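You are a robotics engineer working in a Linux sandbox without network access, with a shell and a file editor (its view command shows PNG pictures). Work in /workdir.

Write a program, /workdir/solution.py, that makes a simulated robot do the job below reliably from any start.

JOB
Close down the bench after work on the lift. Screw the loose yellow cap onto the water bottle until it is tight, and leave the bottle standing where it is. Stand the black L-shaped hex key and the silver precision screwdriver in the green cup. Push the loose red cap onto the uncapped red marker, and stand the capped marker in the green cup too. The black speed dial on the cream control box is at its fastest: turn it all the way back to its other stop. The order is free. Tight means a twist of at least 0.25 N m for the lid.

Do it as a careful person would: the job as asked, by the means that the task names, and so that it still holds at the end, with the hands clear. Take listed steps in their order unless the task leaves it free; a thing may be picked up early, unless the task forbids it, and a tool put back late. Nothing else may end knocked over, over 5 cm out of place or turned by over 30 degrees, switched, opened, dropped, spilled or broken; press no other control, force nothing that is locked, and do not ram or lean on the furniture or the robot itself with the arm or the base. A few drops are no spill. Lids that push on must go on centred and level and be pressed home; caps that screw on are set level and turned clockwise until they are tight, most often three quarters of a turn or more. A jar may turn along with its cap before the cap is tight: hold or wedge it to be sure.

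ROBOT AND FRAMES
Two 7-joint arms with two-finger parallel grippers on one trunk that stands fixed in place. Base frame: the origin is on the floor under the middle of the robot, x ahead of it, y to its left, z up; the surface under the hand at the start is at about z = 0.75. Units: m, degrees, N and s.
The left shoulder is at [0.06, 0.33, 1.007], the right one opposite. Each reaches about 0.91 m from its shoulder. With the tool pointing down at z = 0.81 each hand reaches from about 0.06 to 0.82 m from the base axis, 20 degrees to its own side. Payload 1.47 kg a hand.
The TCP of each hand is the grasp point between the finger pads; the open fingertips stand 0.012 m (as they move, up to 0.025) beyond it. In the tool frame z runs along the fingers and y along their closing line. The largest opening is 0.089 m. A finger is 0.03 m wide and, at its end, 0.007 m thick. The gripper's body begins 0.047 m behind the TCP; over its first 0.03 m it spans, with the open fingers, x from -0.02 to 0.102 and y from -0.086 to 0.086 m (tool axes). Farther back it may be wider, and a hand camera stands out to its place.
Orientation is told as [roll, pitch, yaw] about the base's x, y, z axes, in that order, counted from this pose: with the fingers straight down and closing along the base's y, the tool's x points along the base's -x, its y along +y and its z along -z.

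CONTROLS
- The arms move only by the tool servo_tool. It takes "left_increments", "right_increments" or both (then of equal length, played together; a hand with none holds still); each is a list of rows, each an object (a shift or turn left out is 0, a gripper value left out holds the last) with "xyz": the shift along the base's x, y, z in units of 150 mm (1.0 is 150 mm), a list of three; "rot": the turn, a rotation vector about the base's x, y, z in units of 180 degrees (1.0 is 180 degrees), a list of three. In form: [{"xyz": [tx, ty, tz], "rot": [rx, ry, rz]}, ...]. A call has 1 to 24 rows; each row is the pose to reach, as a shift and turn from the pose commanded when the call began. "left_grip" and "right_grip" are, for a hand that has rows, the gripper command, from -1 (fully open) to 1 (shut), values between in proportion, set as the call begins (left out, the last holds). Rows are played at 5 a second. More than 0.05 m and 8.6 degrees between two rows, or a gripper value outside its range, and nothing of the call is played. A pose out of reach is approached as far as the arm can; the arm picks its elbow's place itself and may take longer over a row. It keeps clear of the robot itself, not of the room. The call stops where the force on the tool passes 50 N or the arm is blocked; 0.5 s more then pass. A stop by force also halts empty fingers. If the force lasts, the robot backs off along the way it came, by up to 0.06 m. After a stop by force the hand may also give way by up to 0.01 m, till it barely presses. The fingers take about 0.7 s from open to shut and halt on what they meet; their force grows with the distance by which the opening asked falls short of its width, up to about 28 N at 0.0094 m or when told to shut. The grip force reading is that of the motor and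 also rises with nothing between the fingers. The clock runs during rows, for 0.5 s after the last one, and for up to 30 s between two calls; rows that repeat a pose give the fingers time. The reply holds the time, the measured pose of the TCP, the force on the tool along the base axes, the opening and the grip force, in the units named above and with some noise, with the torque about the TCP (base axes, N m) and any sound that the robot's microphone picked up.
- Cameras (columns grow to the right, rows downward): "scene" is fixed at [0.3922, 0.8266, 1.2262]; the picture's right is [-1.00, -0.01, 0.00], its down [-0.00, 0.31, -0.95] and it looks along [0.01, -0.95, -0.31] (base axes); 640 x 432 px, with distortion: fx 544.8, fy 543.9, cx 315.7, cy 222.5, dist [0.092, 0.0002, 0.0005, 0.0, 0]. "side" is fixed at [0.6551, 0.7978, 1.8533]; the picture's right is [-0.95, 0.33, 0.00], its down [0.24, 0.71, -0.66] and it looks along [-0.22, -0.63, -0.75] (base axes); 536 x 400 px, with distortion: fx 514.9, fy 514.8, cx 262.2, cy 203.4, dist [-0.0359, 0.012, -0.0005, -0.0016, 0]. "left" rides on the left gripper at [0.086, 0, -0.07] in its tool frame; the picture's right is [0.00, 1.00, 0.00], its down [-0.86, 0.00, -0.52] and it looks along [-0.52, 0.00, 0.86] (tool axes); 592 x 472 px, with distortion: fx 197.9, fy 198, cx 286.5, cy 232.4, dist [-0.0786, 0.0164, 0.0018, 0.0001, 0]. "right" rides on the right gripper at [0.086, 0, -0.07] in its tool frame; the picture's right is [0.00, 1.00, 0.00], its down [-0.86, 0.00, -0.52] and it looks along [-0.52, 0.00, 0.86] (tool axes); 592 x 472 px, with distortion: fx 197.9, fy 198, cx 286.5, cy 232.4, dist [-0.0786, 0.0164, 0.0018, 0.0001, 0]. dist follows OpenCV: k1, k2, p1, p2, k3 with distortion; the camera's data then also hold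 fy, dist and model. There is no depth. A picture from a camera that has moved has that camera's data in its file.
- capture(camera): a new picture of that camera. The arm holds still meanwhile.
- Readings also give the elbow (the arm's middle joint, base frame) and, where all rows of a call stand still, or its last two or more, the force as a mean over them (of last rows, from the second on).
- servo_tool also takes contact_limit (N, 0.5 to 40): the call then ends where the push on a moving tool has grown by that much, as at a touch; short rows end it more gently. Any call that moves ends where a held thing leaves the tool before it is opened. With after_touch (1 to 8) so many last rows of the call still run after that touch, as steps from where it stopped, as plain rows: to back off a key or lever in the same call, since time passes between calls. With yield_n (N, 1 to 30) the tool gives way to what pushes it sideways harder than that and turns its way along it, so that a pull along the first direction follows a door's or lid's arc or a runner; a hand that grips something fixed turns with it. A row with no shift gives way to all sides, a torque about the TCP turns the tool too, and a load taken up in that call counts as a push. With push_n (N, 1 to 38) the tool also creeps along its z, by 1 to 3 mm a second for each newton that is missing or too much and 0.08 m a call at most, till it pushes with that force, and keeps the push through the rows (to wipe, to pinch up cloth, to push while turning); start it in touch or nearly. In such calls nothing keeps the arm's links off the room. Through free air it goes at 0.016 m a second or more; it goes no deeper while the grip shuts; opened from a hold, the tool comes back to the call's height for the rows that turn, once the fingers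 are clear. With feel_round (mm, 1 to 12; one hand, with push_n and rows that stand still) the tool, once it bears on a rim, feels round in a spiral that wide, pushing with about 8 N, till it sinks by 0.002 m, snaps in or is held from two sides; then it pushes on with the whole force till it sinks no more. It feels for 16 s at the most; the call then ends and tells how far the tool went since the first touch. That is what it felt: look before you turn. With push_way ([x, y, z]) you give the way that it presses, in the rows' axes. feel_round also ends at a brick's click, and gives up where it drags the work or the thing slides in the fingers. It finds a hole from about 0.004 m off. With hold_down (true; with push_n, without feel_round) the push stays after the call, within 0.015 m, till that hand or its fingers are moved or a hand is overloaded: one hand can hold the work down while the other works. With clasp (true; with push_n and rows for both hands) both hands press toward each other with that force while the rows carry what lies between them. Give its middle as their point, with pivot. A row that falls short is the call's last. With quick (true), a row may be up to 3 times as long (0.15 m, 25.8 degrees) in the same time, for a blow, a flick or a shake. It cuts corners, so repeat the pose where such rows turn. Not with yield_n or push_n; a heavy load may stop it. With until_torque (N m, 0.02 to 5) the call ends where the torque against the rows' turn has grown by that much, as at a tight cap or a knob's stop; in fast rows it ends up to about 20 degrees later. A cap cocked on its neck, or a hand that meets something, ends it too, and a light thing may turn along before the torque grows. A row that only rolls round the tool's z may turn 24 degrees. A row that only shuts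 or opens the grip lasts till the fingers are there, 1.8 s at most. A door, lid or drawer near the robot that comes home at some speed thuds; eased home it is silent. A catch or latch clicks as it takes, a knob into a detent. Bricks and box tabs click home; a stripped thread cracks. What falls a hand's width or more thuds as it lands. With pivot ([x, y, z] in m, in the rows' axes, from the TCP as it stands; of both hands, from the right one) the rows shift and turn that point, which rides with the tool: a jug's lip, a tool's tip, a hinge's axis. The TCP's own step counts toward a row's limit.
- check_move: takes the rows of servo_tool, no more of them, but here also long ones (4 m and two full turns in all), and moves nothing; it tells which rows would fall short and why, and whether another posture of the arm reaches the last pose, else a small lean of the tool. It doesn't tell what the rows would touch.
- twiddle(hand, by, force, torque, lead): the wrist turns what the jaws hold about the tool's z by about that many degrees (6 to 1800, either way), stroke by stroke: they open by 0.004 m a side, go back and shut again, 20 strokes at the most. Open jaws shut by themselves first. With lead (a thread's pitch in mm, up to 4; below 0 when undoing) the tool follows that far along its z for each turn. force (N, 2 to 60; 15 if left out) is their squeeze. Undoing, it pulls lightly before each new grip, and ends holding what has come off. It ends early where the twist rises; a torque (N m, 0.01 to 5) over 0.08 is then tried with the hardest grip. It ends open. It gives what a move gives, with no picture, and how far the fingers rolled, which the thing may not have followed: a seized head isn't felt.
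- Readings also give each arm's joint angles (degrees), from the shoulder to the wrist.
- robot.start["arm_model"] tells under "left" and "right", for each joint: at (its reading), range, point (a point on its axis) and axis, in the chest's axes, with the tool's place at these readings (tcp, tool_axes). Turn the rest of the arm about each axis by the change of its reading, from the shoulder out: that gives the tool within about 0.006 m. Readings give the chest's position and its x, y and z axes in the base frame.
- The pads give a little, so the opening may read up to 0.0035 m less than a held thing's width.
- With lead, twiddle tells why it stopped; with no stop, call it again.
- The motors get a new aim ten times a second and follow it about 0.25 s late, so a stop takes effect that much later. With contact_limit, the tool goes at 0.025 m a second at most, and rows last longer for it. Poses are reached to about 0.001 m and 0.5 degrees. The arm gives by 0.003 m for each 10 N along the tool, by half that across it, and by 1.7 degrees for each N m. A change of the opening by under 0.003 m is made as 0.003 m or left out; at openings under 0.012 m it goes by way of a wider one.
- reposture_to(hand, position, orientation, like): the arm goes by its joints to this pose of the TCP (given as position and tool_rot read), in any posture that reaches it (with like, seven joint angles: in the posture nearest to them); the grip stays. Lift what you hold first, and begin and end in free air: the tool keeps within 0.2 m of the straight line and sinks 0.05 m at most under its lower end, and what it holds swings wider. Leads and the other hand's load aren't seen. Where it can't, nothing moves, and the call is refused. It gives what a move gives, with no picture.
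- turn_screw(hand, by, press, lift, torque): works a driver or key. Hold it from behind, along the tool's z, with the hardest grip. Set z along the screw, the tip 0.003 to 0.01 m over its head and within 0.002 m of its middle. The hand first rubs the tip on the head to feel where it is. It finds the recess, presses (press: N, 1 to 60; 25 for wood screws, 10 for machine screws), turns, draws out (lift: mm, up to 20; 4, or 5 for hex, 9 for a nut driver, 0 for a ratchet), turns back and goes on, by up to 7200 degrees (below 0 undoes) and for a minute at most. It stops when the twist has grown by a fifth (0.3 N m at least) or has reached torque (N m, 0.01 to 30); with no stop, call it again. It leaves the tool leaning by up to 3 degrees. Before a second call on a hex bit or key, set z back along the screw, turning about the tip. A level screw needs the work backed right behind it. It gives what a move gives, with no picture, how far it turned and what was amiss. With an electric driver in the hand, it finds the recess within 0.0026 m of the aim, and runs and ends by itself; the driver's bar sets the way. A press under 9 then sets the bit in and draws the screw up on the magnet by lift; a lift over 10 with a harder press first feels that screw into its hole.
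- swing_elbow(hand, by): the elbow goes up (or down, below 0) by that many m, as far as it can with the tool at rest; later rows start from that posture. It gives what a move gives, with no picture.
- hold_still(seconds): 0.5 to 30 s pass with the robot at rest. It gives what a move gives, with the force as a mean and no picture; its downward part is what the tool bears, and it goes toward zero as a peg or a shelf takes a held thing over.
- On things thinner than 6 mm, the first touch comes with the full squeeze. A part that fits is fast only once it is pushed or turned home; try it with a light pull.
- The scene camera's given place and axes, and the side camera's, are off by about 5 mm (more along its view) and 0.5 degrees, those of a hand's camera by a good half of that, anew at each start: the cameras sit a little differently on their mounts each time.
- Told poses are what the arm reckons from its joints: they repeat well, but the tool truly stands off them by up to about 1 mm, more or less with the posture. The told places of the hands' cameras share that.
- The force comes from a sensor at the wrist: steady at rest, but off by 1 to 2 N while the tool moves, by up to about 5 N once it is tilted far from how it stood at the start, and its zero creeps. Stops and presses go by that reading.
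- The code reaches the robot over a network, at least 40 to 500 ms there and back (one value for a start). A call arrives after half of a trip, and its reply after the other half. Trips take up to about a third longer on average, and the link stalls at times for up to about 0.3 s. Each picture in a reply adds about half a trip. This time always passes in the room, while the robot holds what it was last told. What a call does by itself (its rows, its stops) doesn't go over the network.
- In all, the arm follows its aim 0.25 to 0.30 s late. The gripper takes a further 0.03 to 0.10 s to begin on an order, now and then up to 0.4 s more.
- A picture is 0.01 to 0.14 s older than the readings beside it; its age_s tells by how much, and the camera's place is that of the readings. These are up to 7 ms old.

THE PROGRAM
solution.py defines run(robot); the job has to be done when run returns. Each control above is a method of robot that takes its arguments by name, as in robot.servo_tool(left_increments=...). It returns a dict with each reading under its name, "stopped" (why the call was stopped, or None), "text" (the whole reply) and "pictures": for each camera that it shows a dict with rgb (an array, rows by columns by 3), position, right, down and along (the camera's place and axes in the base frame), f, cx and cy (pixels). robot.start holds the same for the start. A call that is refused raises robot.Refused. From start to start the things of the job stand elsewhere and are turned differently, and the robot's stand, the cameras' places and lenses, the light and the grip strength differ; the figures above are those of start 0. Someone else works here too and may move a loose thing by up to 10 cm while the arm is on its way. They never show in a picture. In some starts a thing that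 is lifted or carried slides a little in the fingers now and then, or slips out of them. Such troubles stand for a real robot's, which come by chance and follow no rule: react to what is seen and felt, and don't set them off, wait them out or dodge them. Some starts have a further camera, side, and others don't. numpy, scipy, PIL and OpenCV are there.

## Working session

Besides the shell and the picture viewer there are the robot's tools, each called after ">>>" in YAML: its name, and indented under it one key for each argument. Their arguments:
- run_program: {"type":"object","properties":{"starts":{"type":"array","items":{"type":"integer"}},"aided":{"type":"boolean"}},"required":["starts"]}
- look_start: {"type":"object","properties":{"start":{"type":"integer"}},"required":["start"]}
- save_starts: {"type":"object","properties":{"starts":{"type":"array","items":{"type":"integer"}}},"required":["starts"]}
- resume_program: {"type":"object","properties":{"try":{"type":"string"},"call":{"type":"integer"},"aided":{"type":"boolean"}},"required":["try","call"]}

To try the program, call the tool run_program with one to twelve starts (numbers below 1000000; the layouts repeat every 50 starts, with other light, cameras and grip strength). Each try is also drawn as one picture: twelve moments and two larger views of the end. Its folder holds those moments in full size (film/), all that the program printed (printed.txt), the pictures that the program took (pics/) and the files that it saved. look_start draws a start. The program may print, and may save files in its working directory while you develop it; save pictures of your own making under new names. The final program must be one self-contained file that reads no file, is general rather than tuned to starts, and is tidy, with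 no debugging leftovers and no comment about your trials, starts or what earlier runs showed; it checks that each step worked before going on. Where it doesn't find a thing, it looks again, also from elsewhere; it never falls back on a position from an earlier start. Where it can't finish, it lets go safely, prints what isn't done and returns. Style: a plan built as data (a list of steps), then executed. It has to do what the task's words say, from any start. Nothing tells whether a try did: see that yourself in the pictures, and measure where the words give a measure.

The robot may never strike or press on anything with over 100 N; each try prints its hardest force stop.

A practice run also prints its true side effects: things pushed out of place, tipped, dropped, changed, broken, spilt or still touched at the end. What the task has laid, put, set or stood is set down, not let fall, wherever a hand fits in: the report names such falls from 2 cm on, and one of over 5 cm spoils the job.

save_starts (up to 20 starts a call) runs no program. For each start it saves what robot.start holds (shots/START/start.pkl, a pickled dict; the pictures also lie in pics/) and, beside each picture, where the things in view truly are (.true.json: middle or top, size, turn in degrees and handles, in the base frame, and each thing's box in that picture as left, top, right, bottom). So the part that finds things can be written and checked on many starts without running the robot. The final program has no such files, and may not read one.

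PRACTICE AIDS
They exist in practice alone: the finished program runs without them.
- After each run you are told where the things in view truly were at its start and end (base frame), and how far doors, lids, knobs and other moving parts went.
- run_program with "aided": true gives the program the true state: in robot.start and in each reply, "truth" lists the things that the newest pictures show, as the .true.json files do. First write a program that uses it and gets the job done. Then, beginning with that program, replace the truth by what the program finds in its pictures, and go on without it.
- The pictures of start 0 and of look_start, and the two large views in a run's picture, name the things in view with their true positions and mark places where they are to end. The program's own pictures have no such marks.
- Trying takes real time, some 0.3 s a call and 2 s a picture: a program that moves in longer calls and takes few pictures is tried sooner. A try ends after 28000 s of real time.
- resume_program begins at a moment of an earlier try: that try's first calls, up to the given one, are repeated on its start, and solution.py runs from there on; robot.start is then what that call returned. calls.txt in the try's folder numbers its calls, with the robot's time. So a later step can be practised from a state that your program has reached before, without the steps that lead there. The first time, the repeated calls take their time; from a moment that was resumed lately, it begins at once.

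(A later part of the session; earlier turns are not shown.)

```bash
cd /workdir; ls; ls runs | tail -20; dev/N 036 | head -80
```

```text
build.sh
dev
pics
runs
shots
solution.py
src
start0
034_start72
034_start73
034_start74
034_start75
035_start100
035_start101
035_start102
035_start72
035_start76
035_start77
035_start78
035_start79
036_start103
036_start104
036_start105
036_start106
036_start107
036_start108
036_start109
036_start110
== 036_start103 122  True 263 twist 0.43   wall 682 cpu 89
   {'push_cap': 1, 'feel_round': 1, 'close_in': 5, 'aim_over_cup': 4, 'grip_lid': 1}
== 036_start104 108  True 262 twist 0.40   wall 578 cpu 76
== 036_start105 115  True 260 twist 0.42   wall 627 cpu 75
== 036_start106 121  True 265 twist 0.41   wall 671 cpu 80
  big 158 388 refit screwdriver at [327.0, -531.0, 758.0] err [-0.0, -5.5, -0.5] dyaw 0.5
  big 161 393 refit screwdriver at [327.0, -532.0, 758.0] err [-0.4, -5.5, -0.5] dyaw 0.5
  big 257 606 in cup key sure 0.30 at [454.0, -93.0, 803.0] err [-34.3, 24.7, 2.0] tilt 29/83
== 036_start107 127  True 265 twist 0.44   wall 679 cpu 70
133 347 NO ROUTE right 0
  big 133 347 refit cup at [499.0, 299.0, 800.0] err [-2.2, 17.1, 0.0] tilt 0/0
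  big 242 588 in cup key sure 0.28 at [491.0, 286.0, 800.0] err [-15.9, 1.5, 1.8] tilt 29/113
   {'push_cap': 2, 'feel_round': 1, 'close_in': 6, 'aim_over_cup': 4, 'grip_lid': 1}
== 036_start108 111  True 262 twist 0.40   wall 627 cpu 63
== 036_start109 160  True 270 twist 0.43   wall 726 cpu 92
107 218 refit key None (true [0.438,0.311,0.752])
114 226 get_clear left
115 226 NO ROUTE left 1
115 226 get_clear right
145 287 refit key None (true [0.447,0.321,0.752])
== 036_start110 112  True 264 twist 0.42   wall 615 cpu 81
  big 187 394 load cap match 0.71 at [460.0, -165.0, 939.0] err [-2.3, -5.4, -1.2] dyaw 28.2 grip [-3.0, -0.4, 47.8]
  big 202 426 load capped marker match 0.71 at [487.0, 230.0, 1008.0] err [-0.6, 1.0, 7.0] tilt 16/18 grip [0.6, -0.
```

```bash
cd /workdir; cat build.sh; wc -l src/*.py; cat src/g_job.py
```

```text
#!/bin/bash
# build.sh [dev]
cd /workdir; cat src/[a-z]_*.py > solution.py; [ "$1" = dev ] && cat dev/debug.py >> solution.py; python -c "import ast;ast.parse(open('solution.py').read())"
   234 src/a_geometry.py
   113 src/b_shapes.py
   525 src/c_vision.py
   233 src/d_motion.py
   330 src/e_bench.py
   234 src/f_handling.py
   649 src/g_job.py
  2318 total


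# ---------------------------------------------------------------- the job

SNUG, TIGHT, TIGHTEN_TO = 0.2, 0.3, 0.4     # N m on the lid
LEAST_TURN = 100.0                          # a lid that binds within fewer degrees is cocked


def inside_cup(spheres):
    """By how much the spheres, in the cup's frame, keep inside its wall where they are below its rim."""
    height = spheres[..., 2] / CUP_HEIGHT
    room = CUP_FOOT - 0.001 + (CUP_RIM - CUP_FOOT) * height - np.linalg.norm(spheres[..., :2], axis=-1)
    return np.where(height < 1, room - spheres[..., 3], 1.0).min(-1)


def from_cup_wall(spheres):
    height = np.minimum(spheres[..., 2], CUP_HEIGHT)
    beside = CUP_FOOT + (CUP_RIM - CUP_FOOT) * height / CUP_HEIGHT - np.linalg.norm(spheres[..., :2], axis=-1)
    return (np.hypot(beside, spheres[..., 2] - height) - spheres[..., 3]).min(-1)


def standing_in_cup(shape, upward, feet, tops, spins):
    """Poses, in the cup's frame, of a thing that stands on its floor at feet and points to tops at its rim's height."""
    foot = shape.outline[:, 2].max() if upward < 0 else 0.0
    T = frame(feet, upward * (tops + CUP_HEIGHT * Z - feet), X) @ turn(Z, spins) @ pose(-foot * Z)
    return shifted(T, Z * (CUP_FLOOR - apply(T, shape.outline[::3])[..., 2].min(-1, keepdims=True)))


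def way_out(name, spots):
    """The shift per metre of rise that draws a thing out of the cup; a round one goes along its axis, off the rim."""
    slopes = spots[..., :3, 2] / spots[..., 2:3, 2]
    at_rim = (spots[..., :3, 3] + slopes * (CUP_HEIGHT - spots[..., 2:3, 3])) * (1, 1, 0)
    too_far = np.maximum(np.linalg.norm(at_rim, axis=-1, keepdims=True) - (CUP_RIM - PEN_RADIUS - 0.009), 0.0)
    return slopes - unit(at_rim) * too_far / CUP_HEIGHT if SHAPES[name].round else Z


class Job(Handler):
    """The steps of the job. Each can be begun again after a Trouble."""

    def __init__(self, robot):
        super().__init__(robot)
        self.holder, self.tried_holders, self.lid_turn, self.dial, self.snags = None, [], 0.0, -DIAL_SWING, []

    # ---- the bottle

    def over_neck(self, sides):
        """Upright tool poses with the fingers round the lid as it sits on the bottle."""
        height = LID_LOOSE + 0.0045 + fingertip(WIDTHS["lid"])
        return tool(self.things["bottle"][:3, 3] + height * Z, sides)

    def bottle_holds(self, hand, *leave_out):
        """Tool poses that hold the bottle from various sides with the neck in view, and their merits, best first."""
        sides, lean, height = self.random.uniform((0, 85, 0.118), (10, 91, 0.125), (36 * 12, 3)).T
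        sides = sides + np.repeat(np.arange(0.0, 360.0, 10.0), 12)
        poses = tool(self.things["bottle"][:3, 3] + height[:, None] * Z, sides, lean) @ pose(-0.007 * Z)
        space, turner = self.space(hand, leave_out, FULL_OPEN, loaded=False), self.rig.arms[OTHER[hand]]
        befores = poses @ pose(-0.075 * Z)
        merits = space.merits(poses) + 0.5 * space.merits(befores) + 0.2 * space.merits(shifted(befores, 0.1 * Z))
        best = 12 * np.arange(36) + merits.reshape(36, 12).argmax(1)
        poses, merits = poses[best], merits[best]
        turning = self.over_neck(np.arange(-180.0, 180.0, 30.0))
        postures, comfort = turner.solve(turning)
        turning_arm = np.concatenate([turner.link_spheres(postures)[comfort.argmax()],
                                      moved_spheres(turning, gripper_spheres(0.04)[:7]).reshape(-1, 4)])
        links = space.arm.link_spheres(space.arm.solve(poses)[0])
        room, from_base = least_gap(links, turning_arm), least_gap(links, np.r_[turner.shoulder, 0.0][None])
        merits += 15 * np.minimum(room, 0.1) + 10 * np.minimum(from_base, 0.3) + 3 * min(comfort.max(), 0.35)
        best = best_first(np.where((room > 0.02) & (comfort.max() > 0), merits, -np.inf), 8)
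        return poses[best], merits[best]

    def hold_bottle(self, hand):
        for _ in range(4):
            last = self.locate("bottle")
            self.make_way(OTHER[hand], last[:3, 3])
            holds = self.bottle_holds(hand)[0]
            befores = holds @ pose(-0.075 * Z)
            k = self.go(hand, shifted(befores, 0.1 * Z), FULL_OPEN, lambda k: np.array([befores[k], holds[k]]))
            if k is None:
                break
            for goal in (befores[k], holds[k]):
                views = [self.look(hand)]
                self.notice_changes(views, "bottle")
                T = self.refit_bottle(views)
                if T is None or apart("bottle", last, T) > 0.015:
                    break
                if self.line(hand, shifted(goal, (T - last)[:3, 3]), step=0.005, contact_limit=4.0):
                    self.line(hand, befores[k], step=0.02)
                    break
            else:
                self.holder = hand
                self.fingers(hand, 2 * BOTTLE_RADIUS + 0.006)
                self.fingers(hand, 0.0)
                if abs(self.rig.opening(hand) - 2 * BOTTLE_RADIUS) < 0.008:
                    return
                self.free_bottle()
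        raise Trouble("found no way to hold the bottle")

    def refit_bottle(self, views):
        """Finds the bottle by its neck where that is near and plain to see, else, if it stands free, by all of it."""
        neck, cleared = SHAPES["neck"], self.without_others(views, "bottle")
        T = refine(neck, self.things["bottle"], cleared, (0.003 * X, 0.003 * Y, 0.001 * Z))
        if match_of(neck, T, cleared) > neck.least_match:
            self.things["bottle"] = shifted(T, (TABLE - T[2, 3]) * Z)
        elif not self.holder:
            return self.refit("bottle", views)
        return self.things["bottle"]

    def free_bottle(self):
        if self.holder:
            hand, self.holder = self.holder, None
            self.fingers(hand, FULL_OPEN)
            self.line(hand, self.rig.pose(hand) @ pose(-0.075 * Z), step=0.02)

    def seats(self, grip, rise):
        """Tool poses that have the lid level over the neck, turned every way."""
        return (shifted(self.things["bottle"], (BOTTLE_HEIGHT + rise) * Z) @ turn(Z, np.arange(0.0, 360.0, 5.0))
                @ np.linalg.inv(grip))

    def without_ring(self, views):
        return [view.hiding(alike=pieces_of("neck", self.things["bottle"])[:1]) for view in views]

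    def look_at_lid(self, hand, and_neck=False):
        views = [self.look(hand), self.look(self.holder)]
        if and_neck:
            self.refit_bottle(views)
        if patches_of(SHAPES["lid"], self.carried(hand), self.without_others(views[1:], "lid", "bottle"), 0.9):
            self.refit_load(hand, [view.unglared("yellow") for view in self.without_ring(views)], "bottle")
        return self.carried(hand)

    def sits_well(self, lid):
        offset = lid[:3, 3] - self.things["bottle"][:3, 3]
        return np.linalg.norm(offset[:2]) < 0.006 and offset[2] < LID_LOOSE + 0.0025 and lid[2, 2] > 0.993

    def sink_lid(self, hand, reach):
        """Aims the lid at the neck and lowers it, feeling round so many mm if it stands up; True if it sits well."""
        for looks in range(3):
            lid = self.look_at_lid(hand, and_neck=looks == 0)
            level = frame(self.things["bottle"][:3, 3] + (BOTTLE_HEIGHT + 0.003) * Z, Z, lid[:3, 0])
            self.line(hand, level @ np.linalg.inv(self.held[hand][1]), step=0.004, contact_limit=3.0)
            if apart("lid", lid, level) < 0.002:
                break
        self.shift(hand, -0.014 * Z, step=0.0012, contact_limit=3.0)
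        if not self.sits_well(self.carried(hand)):
            self.press(hand, -Z, 8.0, feel_round=reach)
        return self.sits_well(self.look_at_lid(hand))

    def seat_lid(self, hand):
        """Sets the held lid level on the neck, turned so that the holder sees it past the fingers, and lets go."""
        seats = self.seats(self.held[hand][1], 0.016)
        across = abs(seats[:, :3, 0] @ self.rig.pose(self.holder)[:3, 1])
        best = best_first(self.space(hand).merits(seats) - 4 * abs(across - 0.5), 24)[::3]
        there = self.go(hand, seats[best], onward=lambda k: shifted(seats[best[k]], -0.026 * Z)[None]) is not None
        for reach in (4.0, 5.0, 7.0) if there else ():
            if self.sink_lid(hand, reach):
                self.things["lid"] = self.carried(hand)
                return self.leave_lid(hand)
            self.shift(hand, 0.02 * Z, step=0.004)
        self.free_bottle()
        self.set_down(hand)
        raise Trouble("could not set the lid on the neck")

    def leave_lid(self, hand):
        self.release(hand)
        self.shift(hand, 0.025 * Z)

    def lid_on_neck(self):
        """The lid's pose if the hands see it on the neck, else None."""
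        shape, seat = SHAPES["lid in hand"], shifted(self.things["bottle"], LID_LOOSE * Z)
        self.things["lid"] = seat
        views = self.without_ring(self.without_others([self.look(hand) for hand in HANDS], "lid", "bottle"))
        sight = unit(self.rig.pose(self.holder)[:3, 2] * (1, 1, 0))
        self.things["lid"] = refine(shape, seat, views, (0.002 * X, 0.002 * Y, 0.002 * Z), [0.08 * sight])
        if match_of(shape, self.things["lid"], views) < shape.least_match:
            del self.things["lid"]
            self.fallen.add("lid")
        return self.things.get("lid")

    def grip_lid(self, hand):
        """Shuts the upright fingers on the lid, with the wrist wound back; gives the twist that is read with none."""
        arm, starts = self.rig.arms[hand], self.over_neck(np.arange(-180.0, 180.0, 5.0))
        postures, comfort = arm.solve(starts)
        best = best_first(np.where(comfort > 0.1, -arm.roll * postures[:, 6], -np.inf), 30)[::3]
        k = self.go(hand, shifted(starts[best], 0.025 * Z), WIDTHS["lid"] + 0.012,
                    lambda k: starts[best[k]] @ turn(Z, np.arange(0.0, 130.0, 15.0)))
        if k is None or self.line(hand, starts[best[k]], step=0.005, contact_limit=4.0):
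            raise Trouble("found no way to grip the lid on the bottle")
        at_rest = self.rig.moment(hand)[2]
        self.fingers(hand, 0.0)
        if abs(self.rig.opening(hand) - WIDTHS["lid"]) > 0.003:
            raise Trouble("the fingers missed the lid on the bottle")
        return at_rest

    def twist_lid(self, hand, angles, **options):
        T = self.rig.pose(hand)
        stopped = self.play(hand, turned(T, T[:3, 3], Z, -np.asarray(angles)), **options)
        self.lid_turn -= np.degrees(difference(T, self.rig.pose(hand))[1][2])
        return stopped

    def turn_lid(self, hand, at_rest):
        """Turns the gripped lid clockwise as far as the wrist goes; True if it took the torque before that.

        A stop by torque lets the hand spring back, so the last degrees go in steps, each with the twist read.
        """
        def room():
            return 168 - self.rig.arms[hand].roll * np.degrees(self.rig.joints(hand)[6])

        for _ in range(3):
            if room() < 24:
                return False
            if self.twist_lid(hand, np.arange(8.0, min(161.0, room() - 4), 8.0), push_n=6.0, until_torque=SNUG):
                break
        twists = [0.0]
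        while twists[-1] < TIGHTEN_TO and len(twists) < 20 and room() > 0:
            self.twist_lid(hand, [2.0] * 3)
            twists.append(self.rig.moment(hand)[2] - at_rest)
        return twists[-1] >= TIGHT

    def lift_lid(self, hand):
        """Turns a gripped lid that does not sit well back, and takes it off unless its thread holds it."""
        if 0 < self.lid_turn < LEAST_TURN:
            self.twist_lid(hand, -np.arange(8.0, self.lid_turn + 16, 8.0))
        T = self.rig.pose(hand)
        if self.shift(hand, 0.014 * Z, step=0.001, contact_limit=8.0):
            self.line(hand, T, step=0.002)
            return self.leave_lid(hand)
        self.held[hand], self.lid_turn = ("lid", centred(np.linalg.inv(T) @ self.things.pop("lid"))), 0.0
        self.shift(hand, 0.015 * Z)

    def screw_lid(self, hand):
        """Seats the lid if need be and turns it, stroke by stroke, until it is tight."""
        for _ in range(6):
            if self.carrier("lid"):
                self.seat_lid(hand)
            if self.lid_on_neck() is None:
                raise Trouble("the lid is not on the neck")
            well = self.lid_turn > LEAST_TURN or self.sits_well(self.things["lid"])
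            at_rest = self.grip_lid(hand)
            well &= self.rig.opening(hand) < WIDTHS["lid"] + 0.001      # a cocked lid holds the fingers wider
            tight = well and self.turn_lid(hand, at_rest)
            if not well or (tight and self.lid_turn < LEAST_TURN) or (not tight and self.lid_turn > 800):
                self.lift_lid(hand)
                continue
            self.leave_lid(hand)
            if tight:
                return
        raise Trouble("the lid does not get tight")

    def close_bottle(self):
        self.locate("bottle")
        merits = {hand: self.bottle_holds(hand, "lid", OTHER[hand])[1].max(initial=-np.inf) + 0.7 * SIDE[hand]
                  - 2.0 * (hand in self.held) - 1.5 * self.tried_holders.count(hand) for hand in HANDS}
        holder = max(HANDS, key=merits.get)
        hand = OTHER[holder]
        self.tried_holders.append(holder)
        if holder in self.held:
            self.set_down(holder)
        if "lid" in self.missing():
            self.survey()
        if "lid" in self.things and self.things["lid"][2, 3] < TABLE + 0.1:
            space = self.space(hand, ["lid", holder], WIDTHS["lid"])
            self.take("lid", [hand], lambda _, grip: 0.3 * space.merits(self.seats(grip, 0.0)).max())
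        self.hold_bottle(holder)
        self.screw_lid(hand)
        self.join("bottle", "lid", "closed bottle")
        self.free_bottle()

    # ---- the dial

    def dial_strokes(self, hand, count=500):
        """Paths along which the fingers, astride the dial's bar, turn it past its slow stop; the best first."""
        box, random = self.things["box"], self.random
        lean, back = random.uniform(-15, 52, count), random.choice((0.0, 180.0), count, p=(0.8, 0.2))
        first, last = random.uniform(-22, 22, (2, count)) * random.choice((0.0, 0.5, 1.0), count)
        part, rolls = np.linspace(0, 1, 22)[:, None], np.maximum(abs(first), abs(last))
        sides = bearing(box[:3, 0]) + self.dial + part * (DIAL_SWING + 13 - self.dial) + back
        paths = np.swapaxes(straddle(at(box, (0, 0, DIAL_TOP - 0.005)), sides, lean, first + part * (last - first),
                                     0.018, TABLE + DIAL_TOP - 0.0125), 0, 1)
        space = self.space(hand, [OTHER[hand]], 0.02)
        merits = -0.08 * rolls - 0.01 * abs(lean - 15) - back / 180
< truncated lines 291-388 >
...nd, cap_hand, feel):
        """Slides the cap over the neck, feeling for it if so told, and presses it; True if it has gone home."""
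        way = -self.carried(marker_hand)[:3, 2]
        self.rig.heard = ""
        self.shift(cap_hand, (self.cap_gap(marker_hand, cap_hand) + 0.003) * way, step=0.002, contact_limit=4.0)
        if feel and self.cap_gap(marker_hand, cap_hand) > 0.013:
            self.press(cap_hand, way, 8.0, feel_round=3.0)
        if self.cap_gap(marker_hand, cap_hand) > 0.013:
            return False
        for force in (22.0, 32.0):
            if "snap" not in self.rig.heard:
                self.press(cap_hand, way, force, rows=10)
        self.press(cap_hand, way, 4.0, rows=6)
        self.look_at_cap(marker_hand, cap_hand, afresh=True)
        return self.cap_gap(marker_hand, cap_hand) < (0.007 if "snap" in self.rig.heard else 0.0)

    def cap_marker(self):
        places = {name: self.poses()[name] if self.carrier(name) else self.locate(name) for name in ("marker", "cap")}
        cap_hand = self.carrier("cap") or OTHER.get(self.carrier("marker")) or (
            "left" if places["cap"][1, 3] > places["marker"][1, 3] else "right")
        marker_hand = OTHER[cap_hand]
        for name, hand in (("marker", marker_hand), ("cap", cap_hand)):
            if not self.carrier(name):
                self.take(name, [hand])
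        markers, caps, axes = self.meetings(marker_hand, cap_hand)
        if len(markers):
            self.make_way(cap_hand, markers[0, :3, 3])
        k = self.go(marker_hand, markers)
        if k is None or self.go(cap_hand, shifted(caps[[k]], 0.06 * axes[k]), onward=lambda _: caps[[k]]) is None:
            raise Trouble("found no way to bring cap and marker together")
        for tries in range(4):
            self.aim_cap(marker_hand, cap_hand)
            if self.push_cap(marker_hand, cap_hand, feel=tries > 0):
                return self.keep_capped_marker(marker_hand, cap_hand)
            back = 0.042 - self.cap_gap(marker_hand, cap_hand)
            self.shift(cap_hand, back * self.carried(marker_hand)[:3, 2], step=0.01)
        raise Trouble("the cap does not go home")

    def keep_capped_marker(self, marker_hand, cap_hand):
        """Lets go with the hand that has the worse way to the cup."""
        grips = {marker_hand: self.held[marker_hand][1], cap_hand: self.held[cap_hand][1] @ pose(-BARREL_END * Z)}
        merits = {hand: self.cup_merit("capped marker", hand, grips[hand]) for hand in HANDS if "cup" in self.things}
        keeper = max(HANDS, key=lambda hand: max(merits.get(hand, 0.0), -10.0) + (hand == cap_hand))
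        self.join("marker", "cap", "capped marker")
        self.held = {keeper: ("capped marker", grips[keeper])}
        self.release(OTHER[keeper], 0.02)
        self.line(OTHER[keeper], self.rig.pose(OTHER[keeper]) @ pose(-0.06 * Z), step=0.02)

    # ---- the cup

    def cup_spots(self, name, grip, short):
        """Poses, in the cup's frame, in which the thing leans toward the wall and the hand keeps clear of it."""
        shape, hand, count = SHAPES[name], gripper_spheres(WIDTHS[name] + 0.01), 4000
        upward = 1.0 if np.linalg.inv(grip)[2, 3] > shape.middle[2] else -1.0
        fall, foot, spin, *sides = self.random.uniform((0.004, 0, 0, 0, 0), (0.025, 1, 360, 360, 360), (count, 5)).T
        feet = heading(sides[0]) * 0.02 * np.sqrt(foot)[:, None]
        tops = heading(sides[1]) * (CUP_RIM - WIDTHS[name] / 2 - fall)[:, None]
        spots = shifted(standing_in_cup(shape, upward, feet, tops, spin), short * Z)
        tilt = np.degrees(np.arccos(abs(spots[:, 2, 2])))
        room = inside_cup(moved_spheres(spots, shape.spheres[::2]))
        fits = np.flatnonzero((tilt > 4) & (tilt < 22) & (room > 0.003))
        tools = spots[fits] @ np.linalg.inv(grip)
        gaps, liking = from_cup_wall(moved_spheres(tools, hand)), (np.sqrt(foot) - 0.03 * tilt - 50 * fall)[fits]
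        merits = liking + 150 * np.minimum(gaps, 0.012) + 60 * np.minimum(room[fits], 0.007) - tools[:, 2, 2]
        best = best_first(np.where(gaps > 0.004, merits + self.random.random(len(gaps)), -np.inf), 40)
        spots = turn(Z, self.random.uniform(0, 15, (len(best), 1)) + np.arange(0, 360, 15)) @ spots[fits[best], None]
        spots, merits = spots.reshape(-1, 4, 4), np.repeat(liking[best], 24) - 150 * short
        way = [moved_spheres(shifted(spots, rise * way_out(name, spots)), shape.spheres[::2])
               for rise in np.arange(0, 0.16, 0.02)]
        for inside in self.snags + [moved_spheres(T, SHAPES[other].spheres[::2]) for other, T in self.in_cup.items()]:
            gaps = np.min([least_gap(spheres, inside[inside[:, 2] > 0.012]) for spheres in way], 0)
            merits += 150 * np.minimum(gaps, 0.008) - 2 * (gaps < 0.001)
        return spots, merits

    def cup_goals(self, name, hand, grip):
        """Tool poses that stand the thing in the cup, or as nearly as the hand fits in, and the merit of each."""
        cup = self.locate("cup")
        space = self.space(hand, [name, "marker", "cap", OTHER[hand]], WIDTHS[name] + 0.01, loaded=False)
        for short in (0.0, 0.01, 0.035)[:2 + any(WIDTHS[other] > WIDTHS[name] for other in self.in_cup)]:
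            spots, merits = self.cup_spots(name, grip, short)
            goals = cup @ spots @ np.linalg.inv(grip)
            merits += space.merits(goals)
            usable = np.isfinite(merits)
            merits[usable] += 0.3 * space.merits(self.drawn_out(name, goals[usable], grip, self.cup_lift()))
            if np.isfinite(merits).any():
                break
        return goals, merits

    def cup_merit(self, name, hand, grip):
        return self.cup_goals(name, hand, grip)[1].max(initial=-np.inf)

    def cup_lift(self):
        """From how far above its place a thing is lowered."""
        tops = [apply(T, SHAPES[name].outline)[:, 2].max() for name, T in self.in_cup.items()]
        return 0.018 + max([CUP_HEIGHT] + tops)

    def drawn_out(self, name, tools, grip, rise):
        return shifted(tools, rise * way_out(name, np.linalg.inv(self.things["cup"]) @ tools @ grip))

    def aim_over_cup(self, hand):
        """Brings the load over the cup and looks at both, from the side too; gives the pose that stands it, or None."""
        name, lift = self.held[hand][0], self.cup_lift()
        for _ in range(4):
            goals, merits = self.cup_goals(name, hand, self.held[hand][1])
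            goals = goals[best_first(merits, 18)[::3]]
            hovers = self.drawn_out(name, goals, self.held[hand][1], lift)
            self.make_way(OTHER[hand], self.things["cup"][:3, 3])
            k = self.go(hand, hovers, onward=lambda k: between(hovers[k], goals[k]))
            if k is None:
                return None
            spot = np.linalg.inv(self.things["cup"]) @ goals[k] @ self.held[hand][1]
            views = [self.look(hand)]
            self.notice_changes(views, "cup")
            if OTHER[hand] not in self.held:
                view = self.watch(OTHER[hand], at(self.carried(hand), SHAPES[name].middle), (25, 60), (0.14, 0.28),
                                  lambda sights: 2.5 * abs(sights @ goals[k, :3, 1]))
                views += [view] if view else []
            self.refit_load(hand, views, "cup")
            if self.refit("cup", views) is not None:
                goal = self.things["cup"] @ spot @ np.linalg.inv(self.held[hand][1])
                space = self.space(hand, opening=WIDTHS[name] + 0.01, loaded=False)
                hover = self.drawn_out(name, goal, self.held[hand][1], lift)
                path = np.array([*between(self.rig.pose(hand), hover, 0.02), *between(hover, goal, 0.02)])
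                if (space.hand_gaps(goal) > 0.002 and np.linalg.norm((goal - goals[k])[:3, 3]) < 0.02
                        and self.can_follow(hand, space, path)):
                    self.line(hand, hover, step=0.02)
                    return goal
        raise Trouble("could not take aim at the cup")

    def stand_in_cup(self, name):
        if name in self.missing():
            self.survey()
            if name in self.missing() and name in self.look_into_cup("left", name):
                return
        for _ in range(4):
            hand = self.carrier(name) or self.take(name, HANDS, lambda hand, grip: self.cup_merit(name, hand, grip))
            goal = self.aim_over_cup(hand)
            if goal is None:
                self.set_down(hand)
                continue
            hover, cup = self.rig.pose(hand), self.things["cup"]
            nearly = self.drawn_out(name, goal, self.held[hand][1], 0.015)
            if not self.line(hand, nearly, step=0.005, contact_limit=3.0):
                self.line(hand, shifted(goal, -0.004 * Z), step=0.0015, contact_limit=2.0)
            spot = np.linalg.inv(cup) @ self.carried(hand)
            foot = min(moved_spheres(spot, SHAPES[name].spheres), key=lambda sphere: sphere[2])
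            arrived = foot[2] - foot[3] < CUP_FLOOR + 0.016 or self.rig.pose(hand)[2, 3] < goal[2, 3] + 0.002
            if arrived and match_of(SHAPES["cup"], cup, self.without_others([self.look(hand)], "cup")) > 0.62:
                self.in_cup[name], self.snags = spot, []
                self.release(hand, 0.01)
                self.line(hand, hover, step=0.02)
                return self.check_in_cup(name, hand)
            self.snags += [] if arrived else [foot[None]]
            self.line(hand, hover, step=0.02)
        raise Trouble(f"the {name} does not go down into the cup")

    def find_in_cup(self, name, view, evidence, upward):
        """The pose, in the cup's frame, upright or against the wall, that explains the most evidence; how surely."""
        shape, cup, last = SHAPES[name], self.things["cup"], self.in_cup.get(name)
        limits = np.array([CUP_FOOT, CUP_FOOT, CUP_RIM, CUP_RIM, 180.0])
        tried = self.random.uniform(-limits, limits, (30000, 5))
        tried[::20, 2:4] = tried[::20, :2]
        for spread in (0.2, 0.12, 0.07, 0.04, 0.02):
            feet, tops = (np.pad(tried[:, k:k + 2], ((0, 0), (0, 1))) for k in (0, 2))
            poses = standing_in_cup(shape, upward, feet, tops, tried[:, 4])
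            spheres = moved_spheres(poses, shape.spheres[::2])
            leans = inside_cup(np.where(spheres[..., 2:3] > 0.05, spheres, 1.0)) < 0.005
            upright = (abs(poses[:, 2, 2]) > 0.998) & shape.round
            fits = np.flatnonzero((leans | upright) & (inside_cup(spheres) > -0.003))[:3000]
            gains, sizes = explained(shape, cup @ poses[fits], view, evidence[[int(name != "key"), 2]])
            moved = 0.0 if last is None else np.linalg.norm(
                spheres[fits] - moved_spheres(last, shape.spheres[::2]), axis=-1).mean(-1)
            best = np.argsort(2000 * np.minimum(moved, 0.015) - gains)[:12]
            kept = tried[fits[best]]
            tried = np.concatenate([kept, self.random.normal(np.repeat(kept, 40, 0), spread * limits)])
        return gains[best[0]] / (sizes[best[0]] + 100), poses[fits[best[0]]]

    def look_into_cup(self, hand, *sought):
        """Finds how the things in the cup stand now, the thick ones first; gives the names of those that it sees."""
        mouth = at(self.locate("cup"), (0, 0, CUP_HEIGHT))
        self.make_way(OTHER[hand], mouth)
        view = self.watch(hand, mouth, (10, 35), (0.09, 0.16), lambda sights: -12 * sights[:, 2]) or self.look(hand)
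        names, seen = sorted({*self.in_cup, *sought}, key=WIDTHS.get, reverse=True), []
        if self.refit("cup", [view]) is None:
            return seen
        evidence = cup_evidence(self.without_others([view], "cup", *names)[0], self.things["cup"])
        for name in names:
            upwards = [np.sign(self.in_cup[name][2, 2])] if name in self.in_cup else [1.0, -1.0]
            sureness, T = max((self.find_in_cup(name, view, evidence, upward) for upward in upwards),
                              key=lambda fit: fit[0])
            if sureness > (0.25 if name in self.in_cup else 0.35):
                self.in_cup[name] = T
                seen.append(name)
                evidence *= 1 - cv2.dilate(view.cover(pieces_of(name, self.things["cup"] @ T)), np.ones((7, 7)))
        return seen

    def check_in_cup(self, name, hand):
        """Makes sure of a thing that was let go in the cup: it is seen in there, or else nowhere round the cup."""
        if name not in self.look_into_cup(hand):
            spot = self.in_cup.pop(name)
            self.survey()
            if name in self.things or "cup" not in self.things:
                raise Trouble(f"the {name} is not in the cup")
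            self.in_cup[name] = spot

    # ---- between the steps

    def recover(self):
        """Opens the fingers that carry nothing and lets go of the bottle; frees both hands to look for a lost thing."""
        for hand in HANDS:
            if hand not in self.held and hand != self.holder and self.rig.opening(hand) < 0.04:
                self.release(hand)
        if self.holder and not self.carrier("lid"):
            self.lid_on_neck()
        self.free_bottle()
        if self.lost:
            self.let_go()

    def let_go(self):
        for hand in list(self.held):
            self.set_down(hand)

    def withdraw(self):
        for hand in HANDS:
            self.park(hand)


@dataclass
class Step:
    title: str
    action: str
    arguments: tuple = ()
    after: str = ""


PLAN = [
    Step("screw the lid onto the bottle", "close_bottle"),
    Step("turn the speed dial to slow", "turn_dial"),
    Step("stand the hex key in the cup", "stand_in_cup", ("key",)),
    Step("stand the screwdriver in the cup", "stand_in_cup", ("screwdriver",)),
    Step("push the cap onto the marker", "cap_marker"),
    Step("stand the marker in the cup", "stand_in_cup", ("capped marker",), after="push the cap onto the marker"),
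]
PASSES, ATTEMPTS = 3, 4     # through the plan, and at each step that is not done in a pass


def attempt(title, action, *arguments):
    try:
        action(*arguments)
        return True
    except Trouble as trouble:
        print(f"{title}: {trouble}")
    except (ArithmeticError, LookupError, TypeError, ValueError, cv2.error) as error:
        print(f"{title}: could not be worked out ({error!r})")
    return False


def run(robot):
    job, done = Job(robot), set()
    attempt("look over the bench", job.survey)
    for step in PLAN * PASSES:
        if step.title in done or (step.after and step.after not in done):
            continue
        for _ in range(ATTEMPTS):
            if attempt(step.title, getattr(job, step.action), *step.arguments):
                done.add(step.title)
                break
            attempt("get free", job.recover)
        else:
            attempt("let go", job.let_go)
    attempt("withdraw", job.withdraw)
    for step in PLAN:
        print(("done: " if step.title in done else "NOT done: ") + step.title)
```

```bash
cd /workdir; cat src/a_geometry.py src/b_shapes.py
```

```text
"""Closes down the bench: caps the bottle and the marker, fills the cup, turns the dial back."""
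import copy
import itertools
from dataclasses import dataclass

import cv2
import numpy as np
from scipy import ndimage
from scipy.linalg import block_diag
from scipy.optimize import least_squares
from scipy.spatial import cKDTree
from scipy.spatial.transform import Rotation

HANDS = ("left", "right")
OTHER = {"left": "right", "right": "left"}
SIDE = {"left": 1.0, "right": -1.0}
X, Y, Z = np.eye(3)
TABLE = 0.75
FULL_OPEN = 0.089


class Trouble(Exception):
    """A step did not work; the plan may try it again."""


# ---------------------------------------------------------------- poses (4 x 4, often stacked)

def unit(v):
    v = np.asarray(v, float)
    return v / np.maximum(np.linalg.norm(v, axis=-1, keepdims=True), 1e-12)


def heading(degrees):
    a = np.radians(degrees)
    return np.stack([np.cos(a), np.sin(a), np.zeros_like(a)], -1)


def bearing(v):
    return np.degrees(np.arctan2(v[..., 1], v[..., 0]))


def pose(position=(0.0, 0.0, 0.0), rotation=np.eye(3)):
    position, rotation = np.asarray(position, float), np.asarray(rotation, float)
    T = np.zeros(np.broadcast_shapes(position.shape[:-1], rotation.shape[:-2]) + (4, 4))
    T[..., :3, :3], T[..., :3, 3], T[..., 3, 3] = rotation, position, 1.0
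    return T


def turn(axis, degrees):
    vector = np.radians(np.asarray(degrees, float))[..., None] * np.asarray(axis, float)
    return pose(rotation=Rotation.from_rotvec(vector.reshape(-1, 3)).as_matrix().reshape(vector.shape + (3,)))


def frame(origin, z, x):
    """The pose at origin with its z axis along z and its x axis as near to x as can be."""
    z, x = np.broadcast_arrays(unit(z), np.asarray(x, float))
    y = unit(np.cross(z, x))
    return pose(origin, np.stack([np.cross(y, z), y, z], -1))


def shifted(T, by):
    return pose(by) @ T


def turned(T, point, axis, degrees):
    return pose(point) @ turn(axis, degrees) @ pose(-np.asarray(point)) @ T


def apply(T, points):
    return np.asarray(points, float) @ np.swapaxes(T[..., :3, :3], -1, -2) + T[..., None, :3, 3]


def at(T, point):
    return T[..., :3, :3] @ np.asarray(point, float) + T[..., :3, 3]


def difference(A, B):
    """The shift and the rotation vector that lead from pose A to pose B."""
    spin = B[..., :3, :3] @ np.swapaxes(A[..., :3, :3], -1, -2)
    return B[..., :3, 3] - A[..., :3, 3], Rotation.from_matrix(spin).as_rotvec()


def between(A, B, step=0.04, angle=7.5):
    """Evenly spaced poses from A (left out) to B."""
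    shift, spin = difference(A, B)
    n = int(max(1, np.ceil(np.linalg.norm(shift) / step), np.ceil(np.degrees(np.linalg.norm(spin)) / angle)))
    part = np.arange(1, n + 1)[:, None] / n
    return pose(A[:3, 3] + part * shift, Rotation.from_rotvec(part * spin).as_matrix() @ A[:3, :3])


FINGERS_DOWN = np.diag([-1.0, 1.0, -1.0])


def reading_to_pose(position, angles):
    return pose(position, Rotation.from_euler("xyz", angles, degrees=True).as_matrix() @ FINGERS_DOWN)


def pose_to_reading(T):
    angles = Rotation.from_matrix(T[:3, :3] @ FINGERS_DOWN).as_euler("xyz", degrees=True)
    return T[:3, 3].tolist(), angles.tolist()


def tool(position, camera_side, lean=0.0):
    """A tool pose with its camera toward that bearing and its fingers leaning that far toward it."""
    return pose(position) @ turn(Z, camera_side) @ turn(Y, -np.asarray(lean, float)) @ frame([0, 0, 0], -Z, X)


# ---------------------------------------------------------------- the robot's shape and reach

def fingertip(opening):
    """How far the fingertips stand beyond the TCP; the linkage swings them out as it shuts."""
    return np.sqrt(0.055 ** 2 - (opening / 2 - 0.009) ** 2) - 0.0299


def finger_corners(opening):
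    return np.array([(x, s * (opening / 2 + y), fingertip(opening))
                     for x in (-0.015, 0.015) for s in (-1, 1) for y in (0.0, 0.007)])


def gripper_spheres(opening):
    """Spheres (x, y, z, radius) in the tool frame that fill the hand."""
    tip, half = fingertip(opening), opening / 2
    spheres = [(0.088, 0, -0.078, 0.023), (0.06, 0, -0.105, 0.013), (-0.048, 0, -0.105, 0.024),
               (0, 0, -0.069, 0.025), (0, 0, -0.165, 0.047), (0, 0, -0.205, 0.045), (0, 0, -0.247, 0.05)]
    for s in (-1, 1):
        for x in (-0.011, 0.0, 0.011):
            spheres += [(x, s * (half + 0.0035), tip - 0.004, 0.0045), (x, s * (half + 0.005), tip - 0.016, 0.006),
                        (x, s * (half + 0.006), tip - 0.03, 0.007)]
        spheres += [(0, s * (half + 0.006), tip - 0.046, 0.013), (0, s * (half + 0.029), tip - 0.063, 0.012),
                    (0, s * (half / 2 + 0.036), tip / 2 - 0.076, 0.012), (0, s * 0.03, -0.069, 0.025),
                    (0, s * 0.02, -0.095, 0.034), (0, s * 0.011, -0.127, 0.04)]
    return np.array(spheres)


def moved_spheres(T, spheres):
    centres = apply(T, spheres[:, :3])
    return np.concatenate([centres, np.broadcast_to(spheres[:, 3:], centres.shape[:-1] + (1,))], -1)


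# Spheres that fill the right arm with all joints at zero: the carrying joint, the place from the shoulder, the radius.
ARM_SPHERES = np.array([
    (4, -0.025, 0.03, 0.635, 0.048), (4, -0.025, -0.01, 0.635, 0.048), (4, -0.025, -0.052, 0.635, 0.048),
    (4, -0.025, -0.058, 0.585, 0.042), (4, -0.025, -0.052, 0.535, 0.042), (4, -0.025, -0.012, 0.495, 0.049),
    (3, -0.025, 0.0, 0.45, 0.054), (3, -0.025, -0.008, 0.4, 0.057), (3, -0.015, -0.055, 0.36, 0.054),
    (3, 0.02, -0.075, 0.325, 0.054), (3, 0.052, -0.078, 0.293, 0.056), (2, 0.052, -0.03, 0.293, 0.055),
    (2, 0.052, 0.02, 0.293, 0.055), (2, 0.025, 0.02, 0.245, 0.056), (2, 0.0, 0.0, 0.2, 0.058),
    (1, 0.0, 0.03, 0.15, 0.058), (1, 0.0, 0.08, 0.1, 0.058), (1, 0.0, 0.08, 0.04, 0.06)])


class Arm:
    """Kinematics of one arm; joint vectors are in radians and come in stacks."""

    def __init__(self, start, hand):
        model = start["arm_model"][hand]
        chest = np.array(start["chest position"])
        self.zero = np.radians(model["at"])
        self.low, self.high = np.radians(model["range"]).T
        self.points = np.array(model["point"]) + chest
        self.axes = unit(model["axis"])
        self.cross = np.array([np.cross(np.eye(3), axis) for axis in self.axes])
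        self.tcp = frame(np.array(model["tcp"]) + chest, model["tool_axes"][2], model["tool_axes"][0])
        self.shoulder = self.points[0]
        self.roll = np.sign(self.axes[6] @ self.tcp[:3, 2])         # which way the last joint turns the tool
        self.carriers = ARM_SPHERES[:, 0].astype(int)
        self.flesh = np.linalg.inv(self.motions(np.zeros((1, 7)))[0, self.carriers]) @ pose(
            self.shoulder + ARM_SPHERES[:, 1:4] * (1, -SIDE[hand], 1))

    def motions(self, q):
        """How the link after each joint has moved from where it was at the start."""
        R, t = np.broadcast_to(np.eye(3), (len(q), 3, 3)), np.zeros((len(q), 3))
        turns, shifts = [], []
        for point, K, angle in zip(self.points, self.cross, (q - self.zero).T[..., None, None]):
            moved = R @ point + t
            R = R @ (np.eye(3) + np.sin(angle) * K + (1 - np.cos(angle)) * (K @ K))
            t = moved - R @ point
            turns.append(R)
            shifts.append(t)
        return np.swapaxes(pose(shifts, turns), 0, 1)

    def forward(self, q):
        """The tool poses, and a point on and the direction of each joint's axis."""
        links = self.motions(q)
        points, axes = (np.einsum("njab,jb->nja", links[..., :3, :3], v) for v in (self.points, self.axes))
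        return links[:, -1] @ self.tcp, points + links[..., :3, 3], axes

    def approach(self, q, goals, rounds):
        """Least-norm steps toward the goals, as the servo takes them; also gives what is left."""
        for k in range(rounds + 1):
            T, points, axes = self.forward(q)
            shift, spin = difference(T, goals)
            error = np.hstack([shift, 0.3 * spin])
            if k < rounds:
                J = np.concatenate([np.cross(axes, T[:, None, :3, 3] - points), 0.3 * axes], 2)
                gram = np.swapaxes(J, 1, 2) @ J + 2e-4 * np.eye(6)
                step = (J @ np.linalg.solve(gram, error[..., None]))[..., 0]
                q = q + step * np.minimum(1.0, 0.35 / np.maximum(np.abs(step).max(1, keepdims=True), 1e-9))
        return q, np.linalg.norm(error, axis=1)

    def solve(self, goals):
        """Elbow-up postures for the goals, and how comfortable they are (below zero: not usable)."""
        wrist = goals[:, :3, 3] - 0.25 * goals[:, :3, 2] - self.shoulder
        q = np.tile(np.radians([0.0, 0, 0, 110, 0, 70, 0]), (len(goals), 1))
        q[:, 0] = np.arctan2(wrist[:, 1], wrist[:, 0]) * self.axes[0, 2]
        for _ in range(3):
            T, _, axes = self.forward(q)
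            x, want = T[:, :3, 0], goals[:, :3, 0]
            q[:, 6] += np.arctan2(np.sum(np.cross(x, want) * axes[:, 6], 1), np.sum(x * want, 1))
            q, error = self.approach(q, goals, 6)
        q[:, 6] = (q[:, 6] + np.pi) % (2 * np.pi) - np.pi
        return q, np.where(error < 0.001, self.comfort(q), -1.0)

    def comfort(self, q):
        """The least angle left to a joint's end, or to an elbow or wrist that is straight or folded up."""
        low = np.maximum(self.low + np.radians(5), np.radians([-180, -180, -180, 32, -180, 8, -180]))
        high = np.minimum(self.high - np.radians(5), np.radians([180, 180, 180, 160, 180, 140, 180]))
        return np.minimum(q - low, high - q).min(-1)

    def follow(self, q, path):
        """The postures that the servo passes along a path from q, or None if it would not get through."""
        postures, q = [], q[None]
        for goal in path:
            q, error = self.approach(q, goal[None], 2)
            if error[0] > 0.001:
                q, error = self.approach(q, goal[None], 6)
            if error[0] > 0.002 or np.minimum(q - self.low, self.high - q).min() < np.radians(3):
                return None
            postures.append(q[0])
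        return np.array(postures)

    def link_spheres(self, q):
        """Spheres round the wrist, the forearm and the upper arm."""
        spheres = (self.motions(q)[:, self.carriers] @ self.flesh)[..., 3]
        spheres[..., 3] = ARM_SPHERES[:, 4]
        return spheres


# ---------------------------------------------------------------- what the things look like

@dataclass
class Part:
    """A convex piece of a thing: its colour cue, the points of its outline and spheres that fill it."""
    cue: str
    outline: np.ndarray
    spheres: np.ndarray


def drum(cue, low, high, radius, top_radius=None, place=np.eye(4), hollow=False):
    top_radius = radius if top_radius is None else top_radius
    circle = heading(np.arange(0.0, 360.0, 15.0 if radius < 0.02 else 7.5))
    rings = np.linspace((low, radius), (high, top_radius), 2 + int((high - low) / 0.005))
    wall = circle * rings[:, None, 1:] + Z * rings[:, None, :1]
    if hollow:
        spheres = np.pad(wall.reshape(-1, 3), ((0, 0), (0, 1)))
    elif radius < 0.01:
        inset = np.minimum(rings[:, 1] * 0.8, (high - low) / 2)
        spheres = np.pad(np.stack([np.clip(rings[:, 0], low + inset, high - inset), rings[:, 1]], 1), ((0, 0), (2, 0)))
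    else:
        spheres = np.pad(np.concatenate([wall[:, ::2] * (k, k, 1) for k in (0.3, 0.65, 1.0)], 1).reshape(-1, 3),
                         ((0, 0), (0, 1)))
    return Part(cue, apply(place, wall[[0, -1]].reshape(-1, 3)), moved_spheres(place, spheres))


def block(cue, xs, ys, zs):
    lattice = [np.linspace(a, b, 2 + int((b - a) / 0.007)) for a, b in (xs, ys, zs)]
    return Part(cue, np.array(list(itertools.product(xs, ys, zs))), np.array(list(itertools.product(*lattice, [0.0]))))


@dataclass
class Shape:
    """A thing in its own frame, z along its axis.

    Parts without a cue are solid but are not compared; where a clear or glossy part is, the picture tells nothing.
    """
    parts: list
    rests: list                 # the poses in which it can rest on the bench at the origin
    least_match: float = 0.5
    least_first_match: float = 0.0      # where it was not known to be
    round: bool = True
    telltale: object = None     # the pieces of it without which it is something else

    def __post_init__(self):
        self.outline = np.concatenate([part.outline for part in self.parts])
        self.spheres = np.concatenate([part.spheres for part in self.parts])
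        self.middle = (self.outline.min(0) + self.outline.max(0)) / 2
        self.cues = sorted({part.cue for part in self.parts} - {"", "clear"})

    def has_heading(self, T):
        return not self.round or bool(abs(T[2, 2]) < 0.9)


def lying(radius, side=Y):
    return frame((0, 0, TABLE + radius), X, side)


UPRIGHT = pose((0, 0, TABLE))
CUP_HEIGHT, CUP_FLOOR, CUP_FOOT, CUP_RIM = 0.1, 0.003, 0.027, 0.0365
BOTTLE_RADIUS, BOTTLE_HEIGHT = 0.032, 0.213
LID_RADIUS, LID_HEIGHT, LID_LOOSE, LID_TIGHT = 0.016, 0.013, 0.2065, 0.2035
PEN_RADIUS, NECK_RADIUS, BARREL_END, NECK_END, MARKER_LENGTH, CAP_LENGTH = 0.009, 0.006, 0.089, 0.108, 0.118, 0.046
CAP_END = BARREL_END + CAP_LENGTH
KEY_LENGTH, KEY_ARM, KEY_RADIUS = 0.0925, 0.0335, 0.0028
DRIVER_LENGTH, DRIVER_RADIUS = 0.166, 0.0083
PANEL, KEY_TOP, DIAL_TOP, DIAL_WIDTH, DIAL_SWING = 0.045, 0.0535, 0.065, 0.007, 35.0

BARREL = [drum("red", 0.0, 0.009, PEN_RADIUS), drum("pale", 0.009, 0.059, PEN_RADIUS),
          drum("red", 0.059, 0.064, PEN_RADIUS), drum("pale", 0.064, BARREL_END, PEN_RADIUS)]
NIB = [drum("red", BARREL_END, NECK_END, NECK_RADIUS), drum("red", NECK_END, MARKER_LENGTH, 0.0018)]
BOTTLE = [drum("", 0.0, 0.135, BOTTLE_RADIUS), drum("", 0.135, 0.196, BOTTLE_RADIUS, 0.013),
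          drum("label", 0.02, 0.145, BOTTLE_RADIUS - 0.002)]
NECK = [drum("yellow", 0.1976, 0.2018, 0.0152), drum("clear", 0.2018, BOTTLE_HEIGHT, 0.0135)]
LID = [drum("yellow", 0.0, 0.0105, 0.0157), drum("yellow", 0.0105, LID_HEIGHT, 0.0157, 0.0138)]
DRIVER = [drum("steel", 0.0, 0.005, 0.0045, 0.008), drum("steel", 0.005, 0.0555, DRIVER_RADIUS),
          drum("steel", 0.0555, 0.0645, 0.0077), drum("steel", 0.0645, 0.1215, 0.0075, 0.0062),
          drum("steel", 0.1215, 0.1385, 0.0055, 0.0022), drum("steel", 0.1385, DRIVER_LENGTH, 0.0011)]
STOP_BUTTON = pose((0.0598, 0, 0))

SHAPES = {
    "cup": Shape([drum("green", 0.0, CUP_HEIGHT, CUP_FOOT, CUP_RIM, hollow=True)], [UPRIGHT], 0.5),
    "bottle": Shape(BOTTLE + NECK, [UPRIGHT], 0.22),
    "neck": Shape(NECK, [UPRIGHT], 0.45),
    "closed bottle": Shape(BOTTLE + [drum("yellow", 0.198, LID_TIGHT + LID_HEIGHT, LID_RADIUS)], [UPRIGHT], 0.4),
    "box": Shape([block("", (-0.02, 0.103), (-0.028, 0.148), (0.0, PANEL)),
                  block("", (-0.001, 0.027), (0.113, 0.128), (PANEL, 0.056)),
                  block("", (0.023, 0.041), (0.033, 0.051), (PANEL, KEY_TOP)),
                  block("yellow", (-0.0063, 0.0117), (0.033, 0.051), (PANEL, KEY_TOP)),
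                  block("blue", (-0.0063, 0.0117), (0.0666, 0.0846), (PANEL, KEY_TOP)),
                  block("green", (0.023, 0.041), (0.0666, 0.0846), (PANEL, KEY_TOP)),
                  drum("yellow", PANEL - 0.0005, PANEL, 0.0225, place=STOP_BUTTON),
                  drum("red", PANEL, 0.065, 0.0075, place=STOP_BUTTON),
                  drum("red", 0.065, 0.075, 0.0175, 0.016, place=STOP_BUTTON),
                  drum("", 0.075, 0.082, 0.016, 0.01, place=STOP_BUTTON)], [UPRIGHT], 0.35, round=False),
    "lid": Shape(LID, [UPRIGHT, lying(LID_RADIUS)], least_first_match=0.72),
    "lid in hand": Shape(LID + [drum("clear", LID_HEIGHT - 0.0005, LID_HEIGHT, 0.0138)], []),
    "cap": Shape([drum("red", 0.0, CAP_LENGTH, PEN_RADIUS)], [UPRIGHT, lying(PEN_RADIUS)]),
    "marker": Shape(BARREL + NIB, [lying(PEN_RADIUS)], 0.42),
    "capped marker": Shape(BARREL + [drum("red", BARREL_END, CAP_END, PEN_RADIUS),
                                     drum("clear", CAP_END - 0.0005, CAP_END, PEN_RADIUS)], [lying(PEN_RADIUS)], 0.42),
    "key": Shape([drum("steel", 0.003, KEY_LENGTH, KEY_RADIUS),
                  drum("steel", 0.003, KEY_ARM, KEY_RADIUS, place=turn(Y, 90.0))],
                 [lying(KEY_RADIUS), lying(KEY_RADIUS, -Y)], 0.55, round=False,
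                 telltale=Shape([drum("clear", -0.005, KEY_LENGTH, 0.007),
                                 drum("steel", 0.007, KEY_ARM, KEY_RADIUS, place=turn(Y, 90.0))], [])),
    "screwdriver": Shape(DRIVER, [lying(0.0085)], 0.54,
                         telltale=Shape([drum("pale", 0.002, 0.0555, 0.0075),
                                         drum("pale", 0.0645, 0.1215, 0.007, 0.006),
                                         drum("pale", 0.1215, 0.1385, 0.0055, 0.0022)], [])),
}
```

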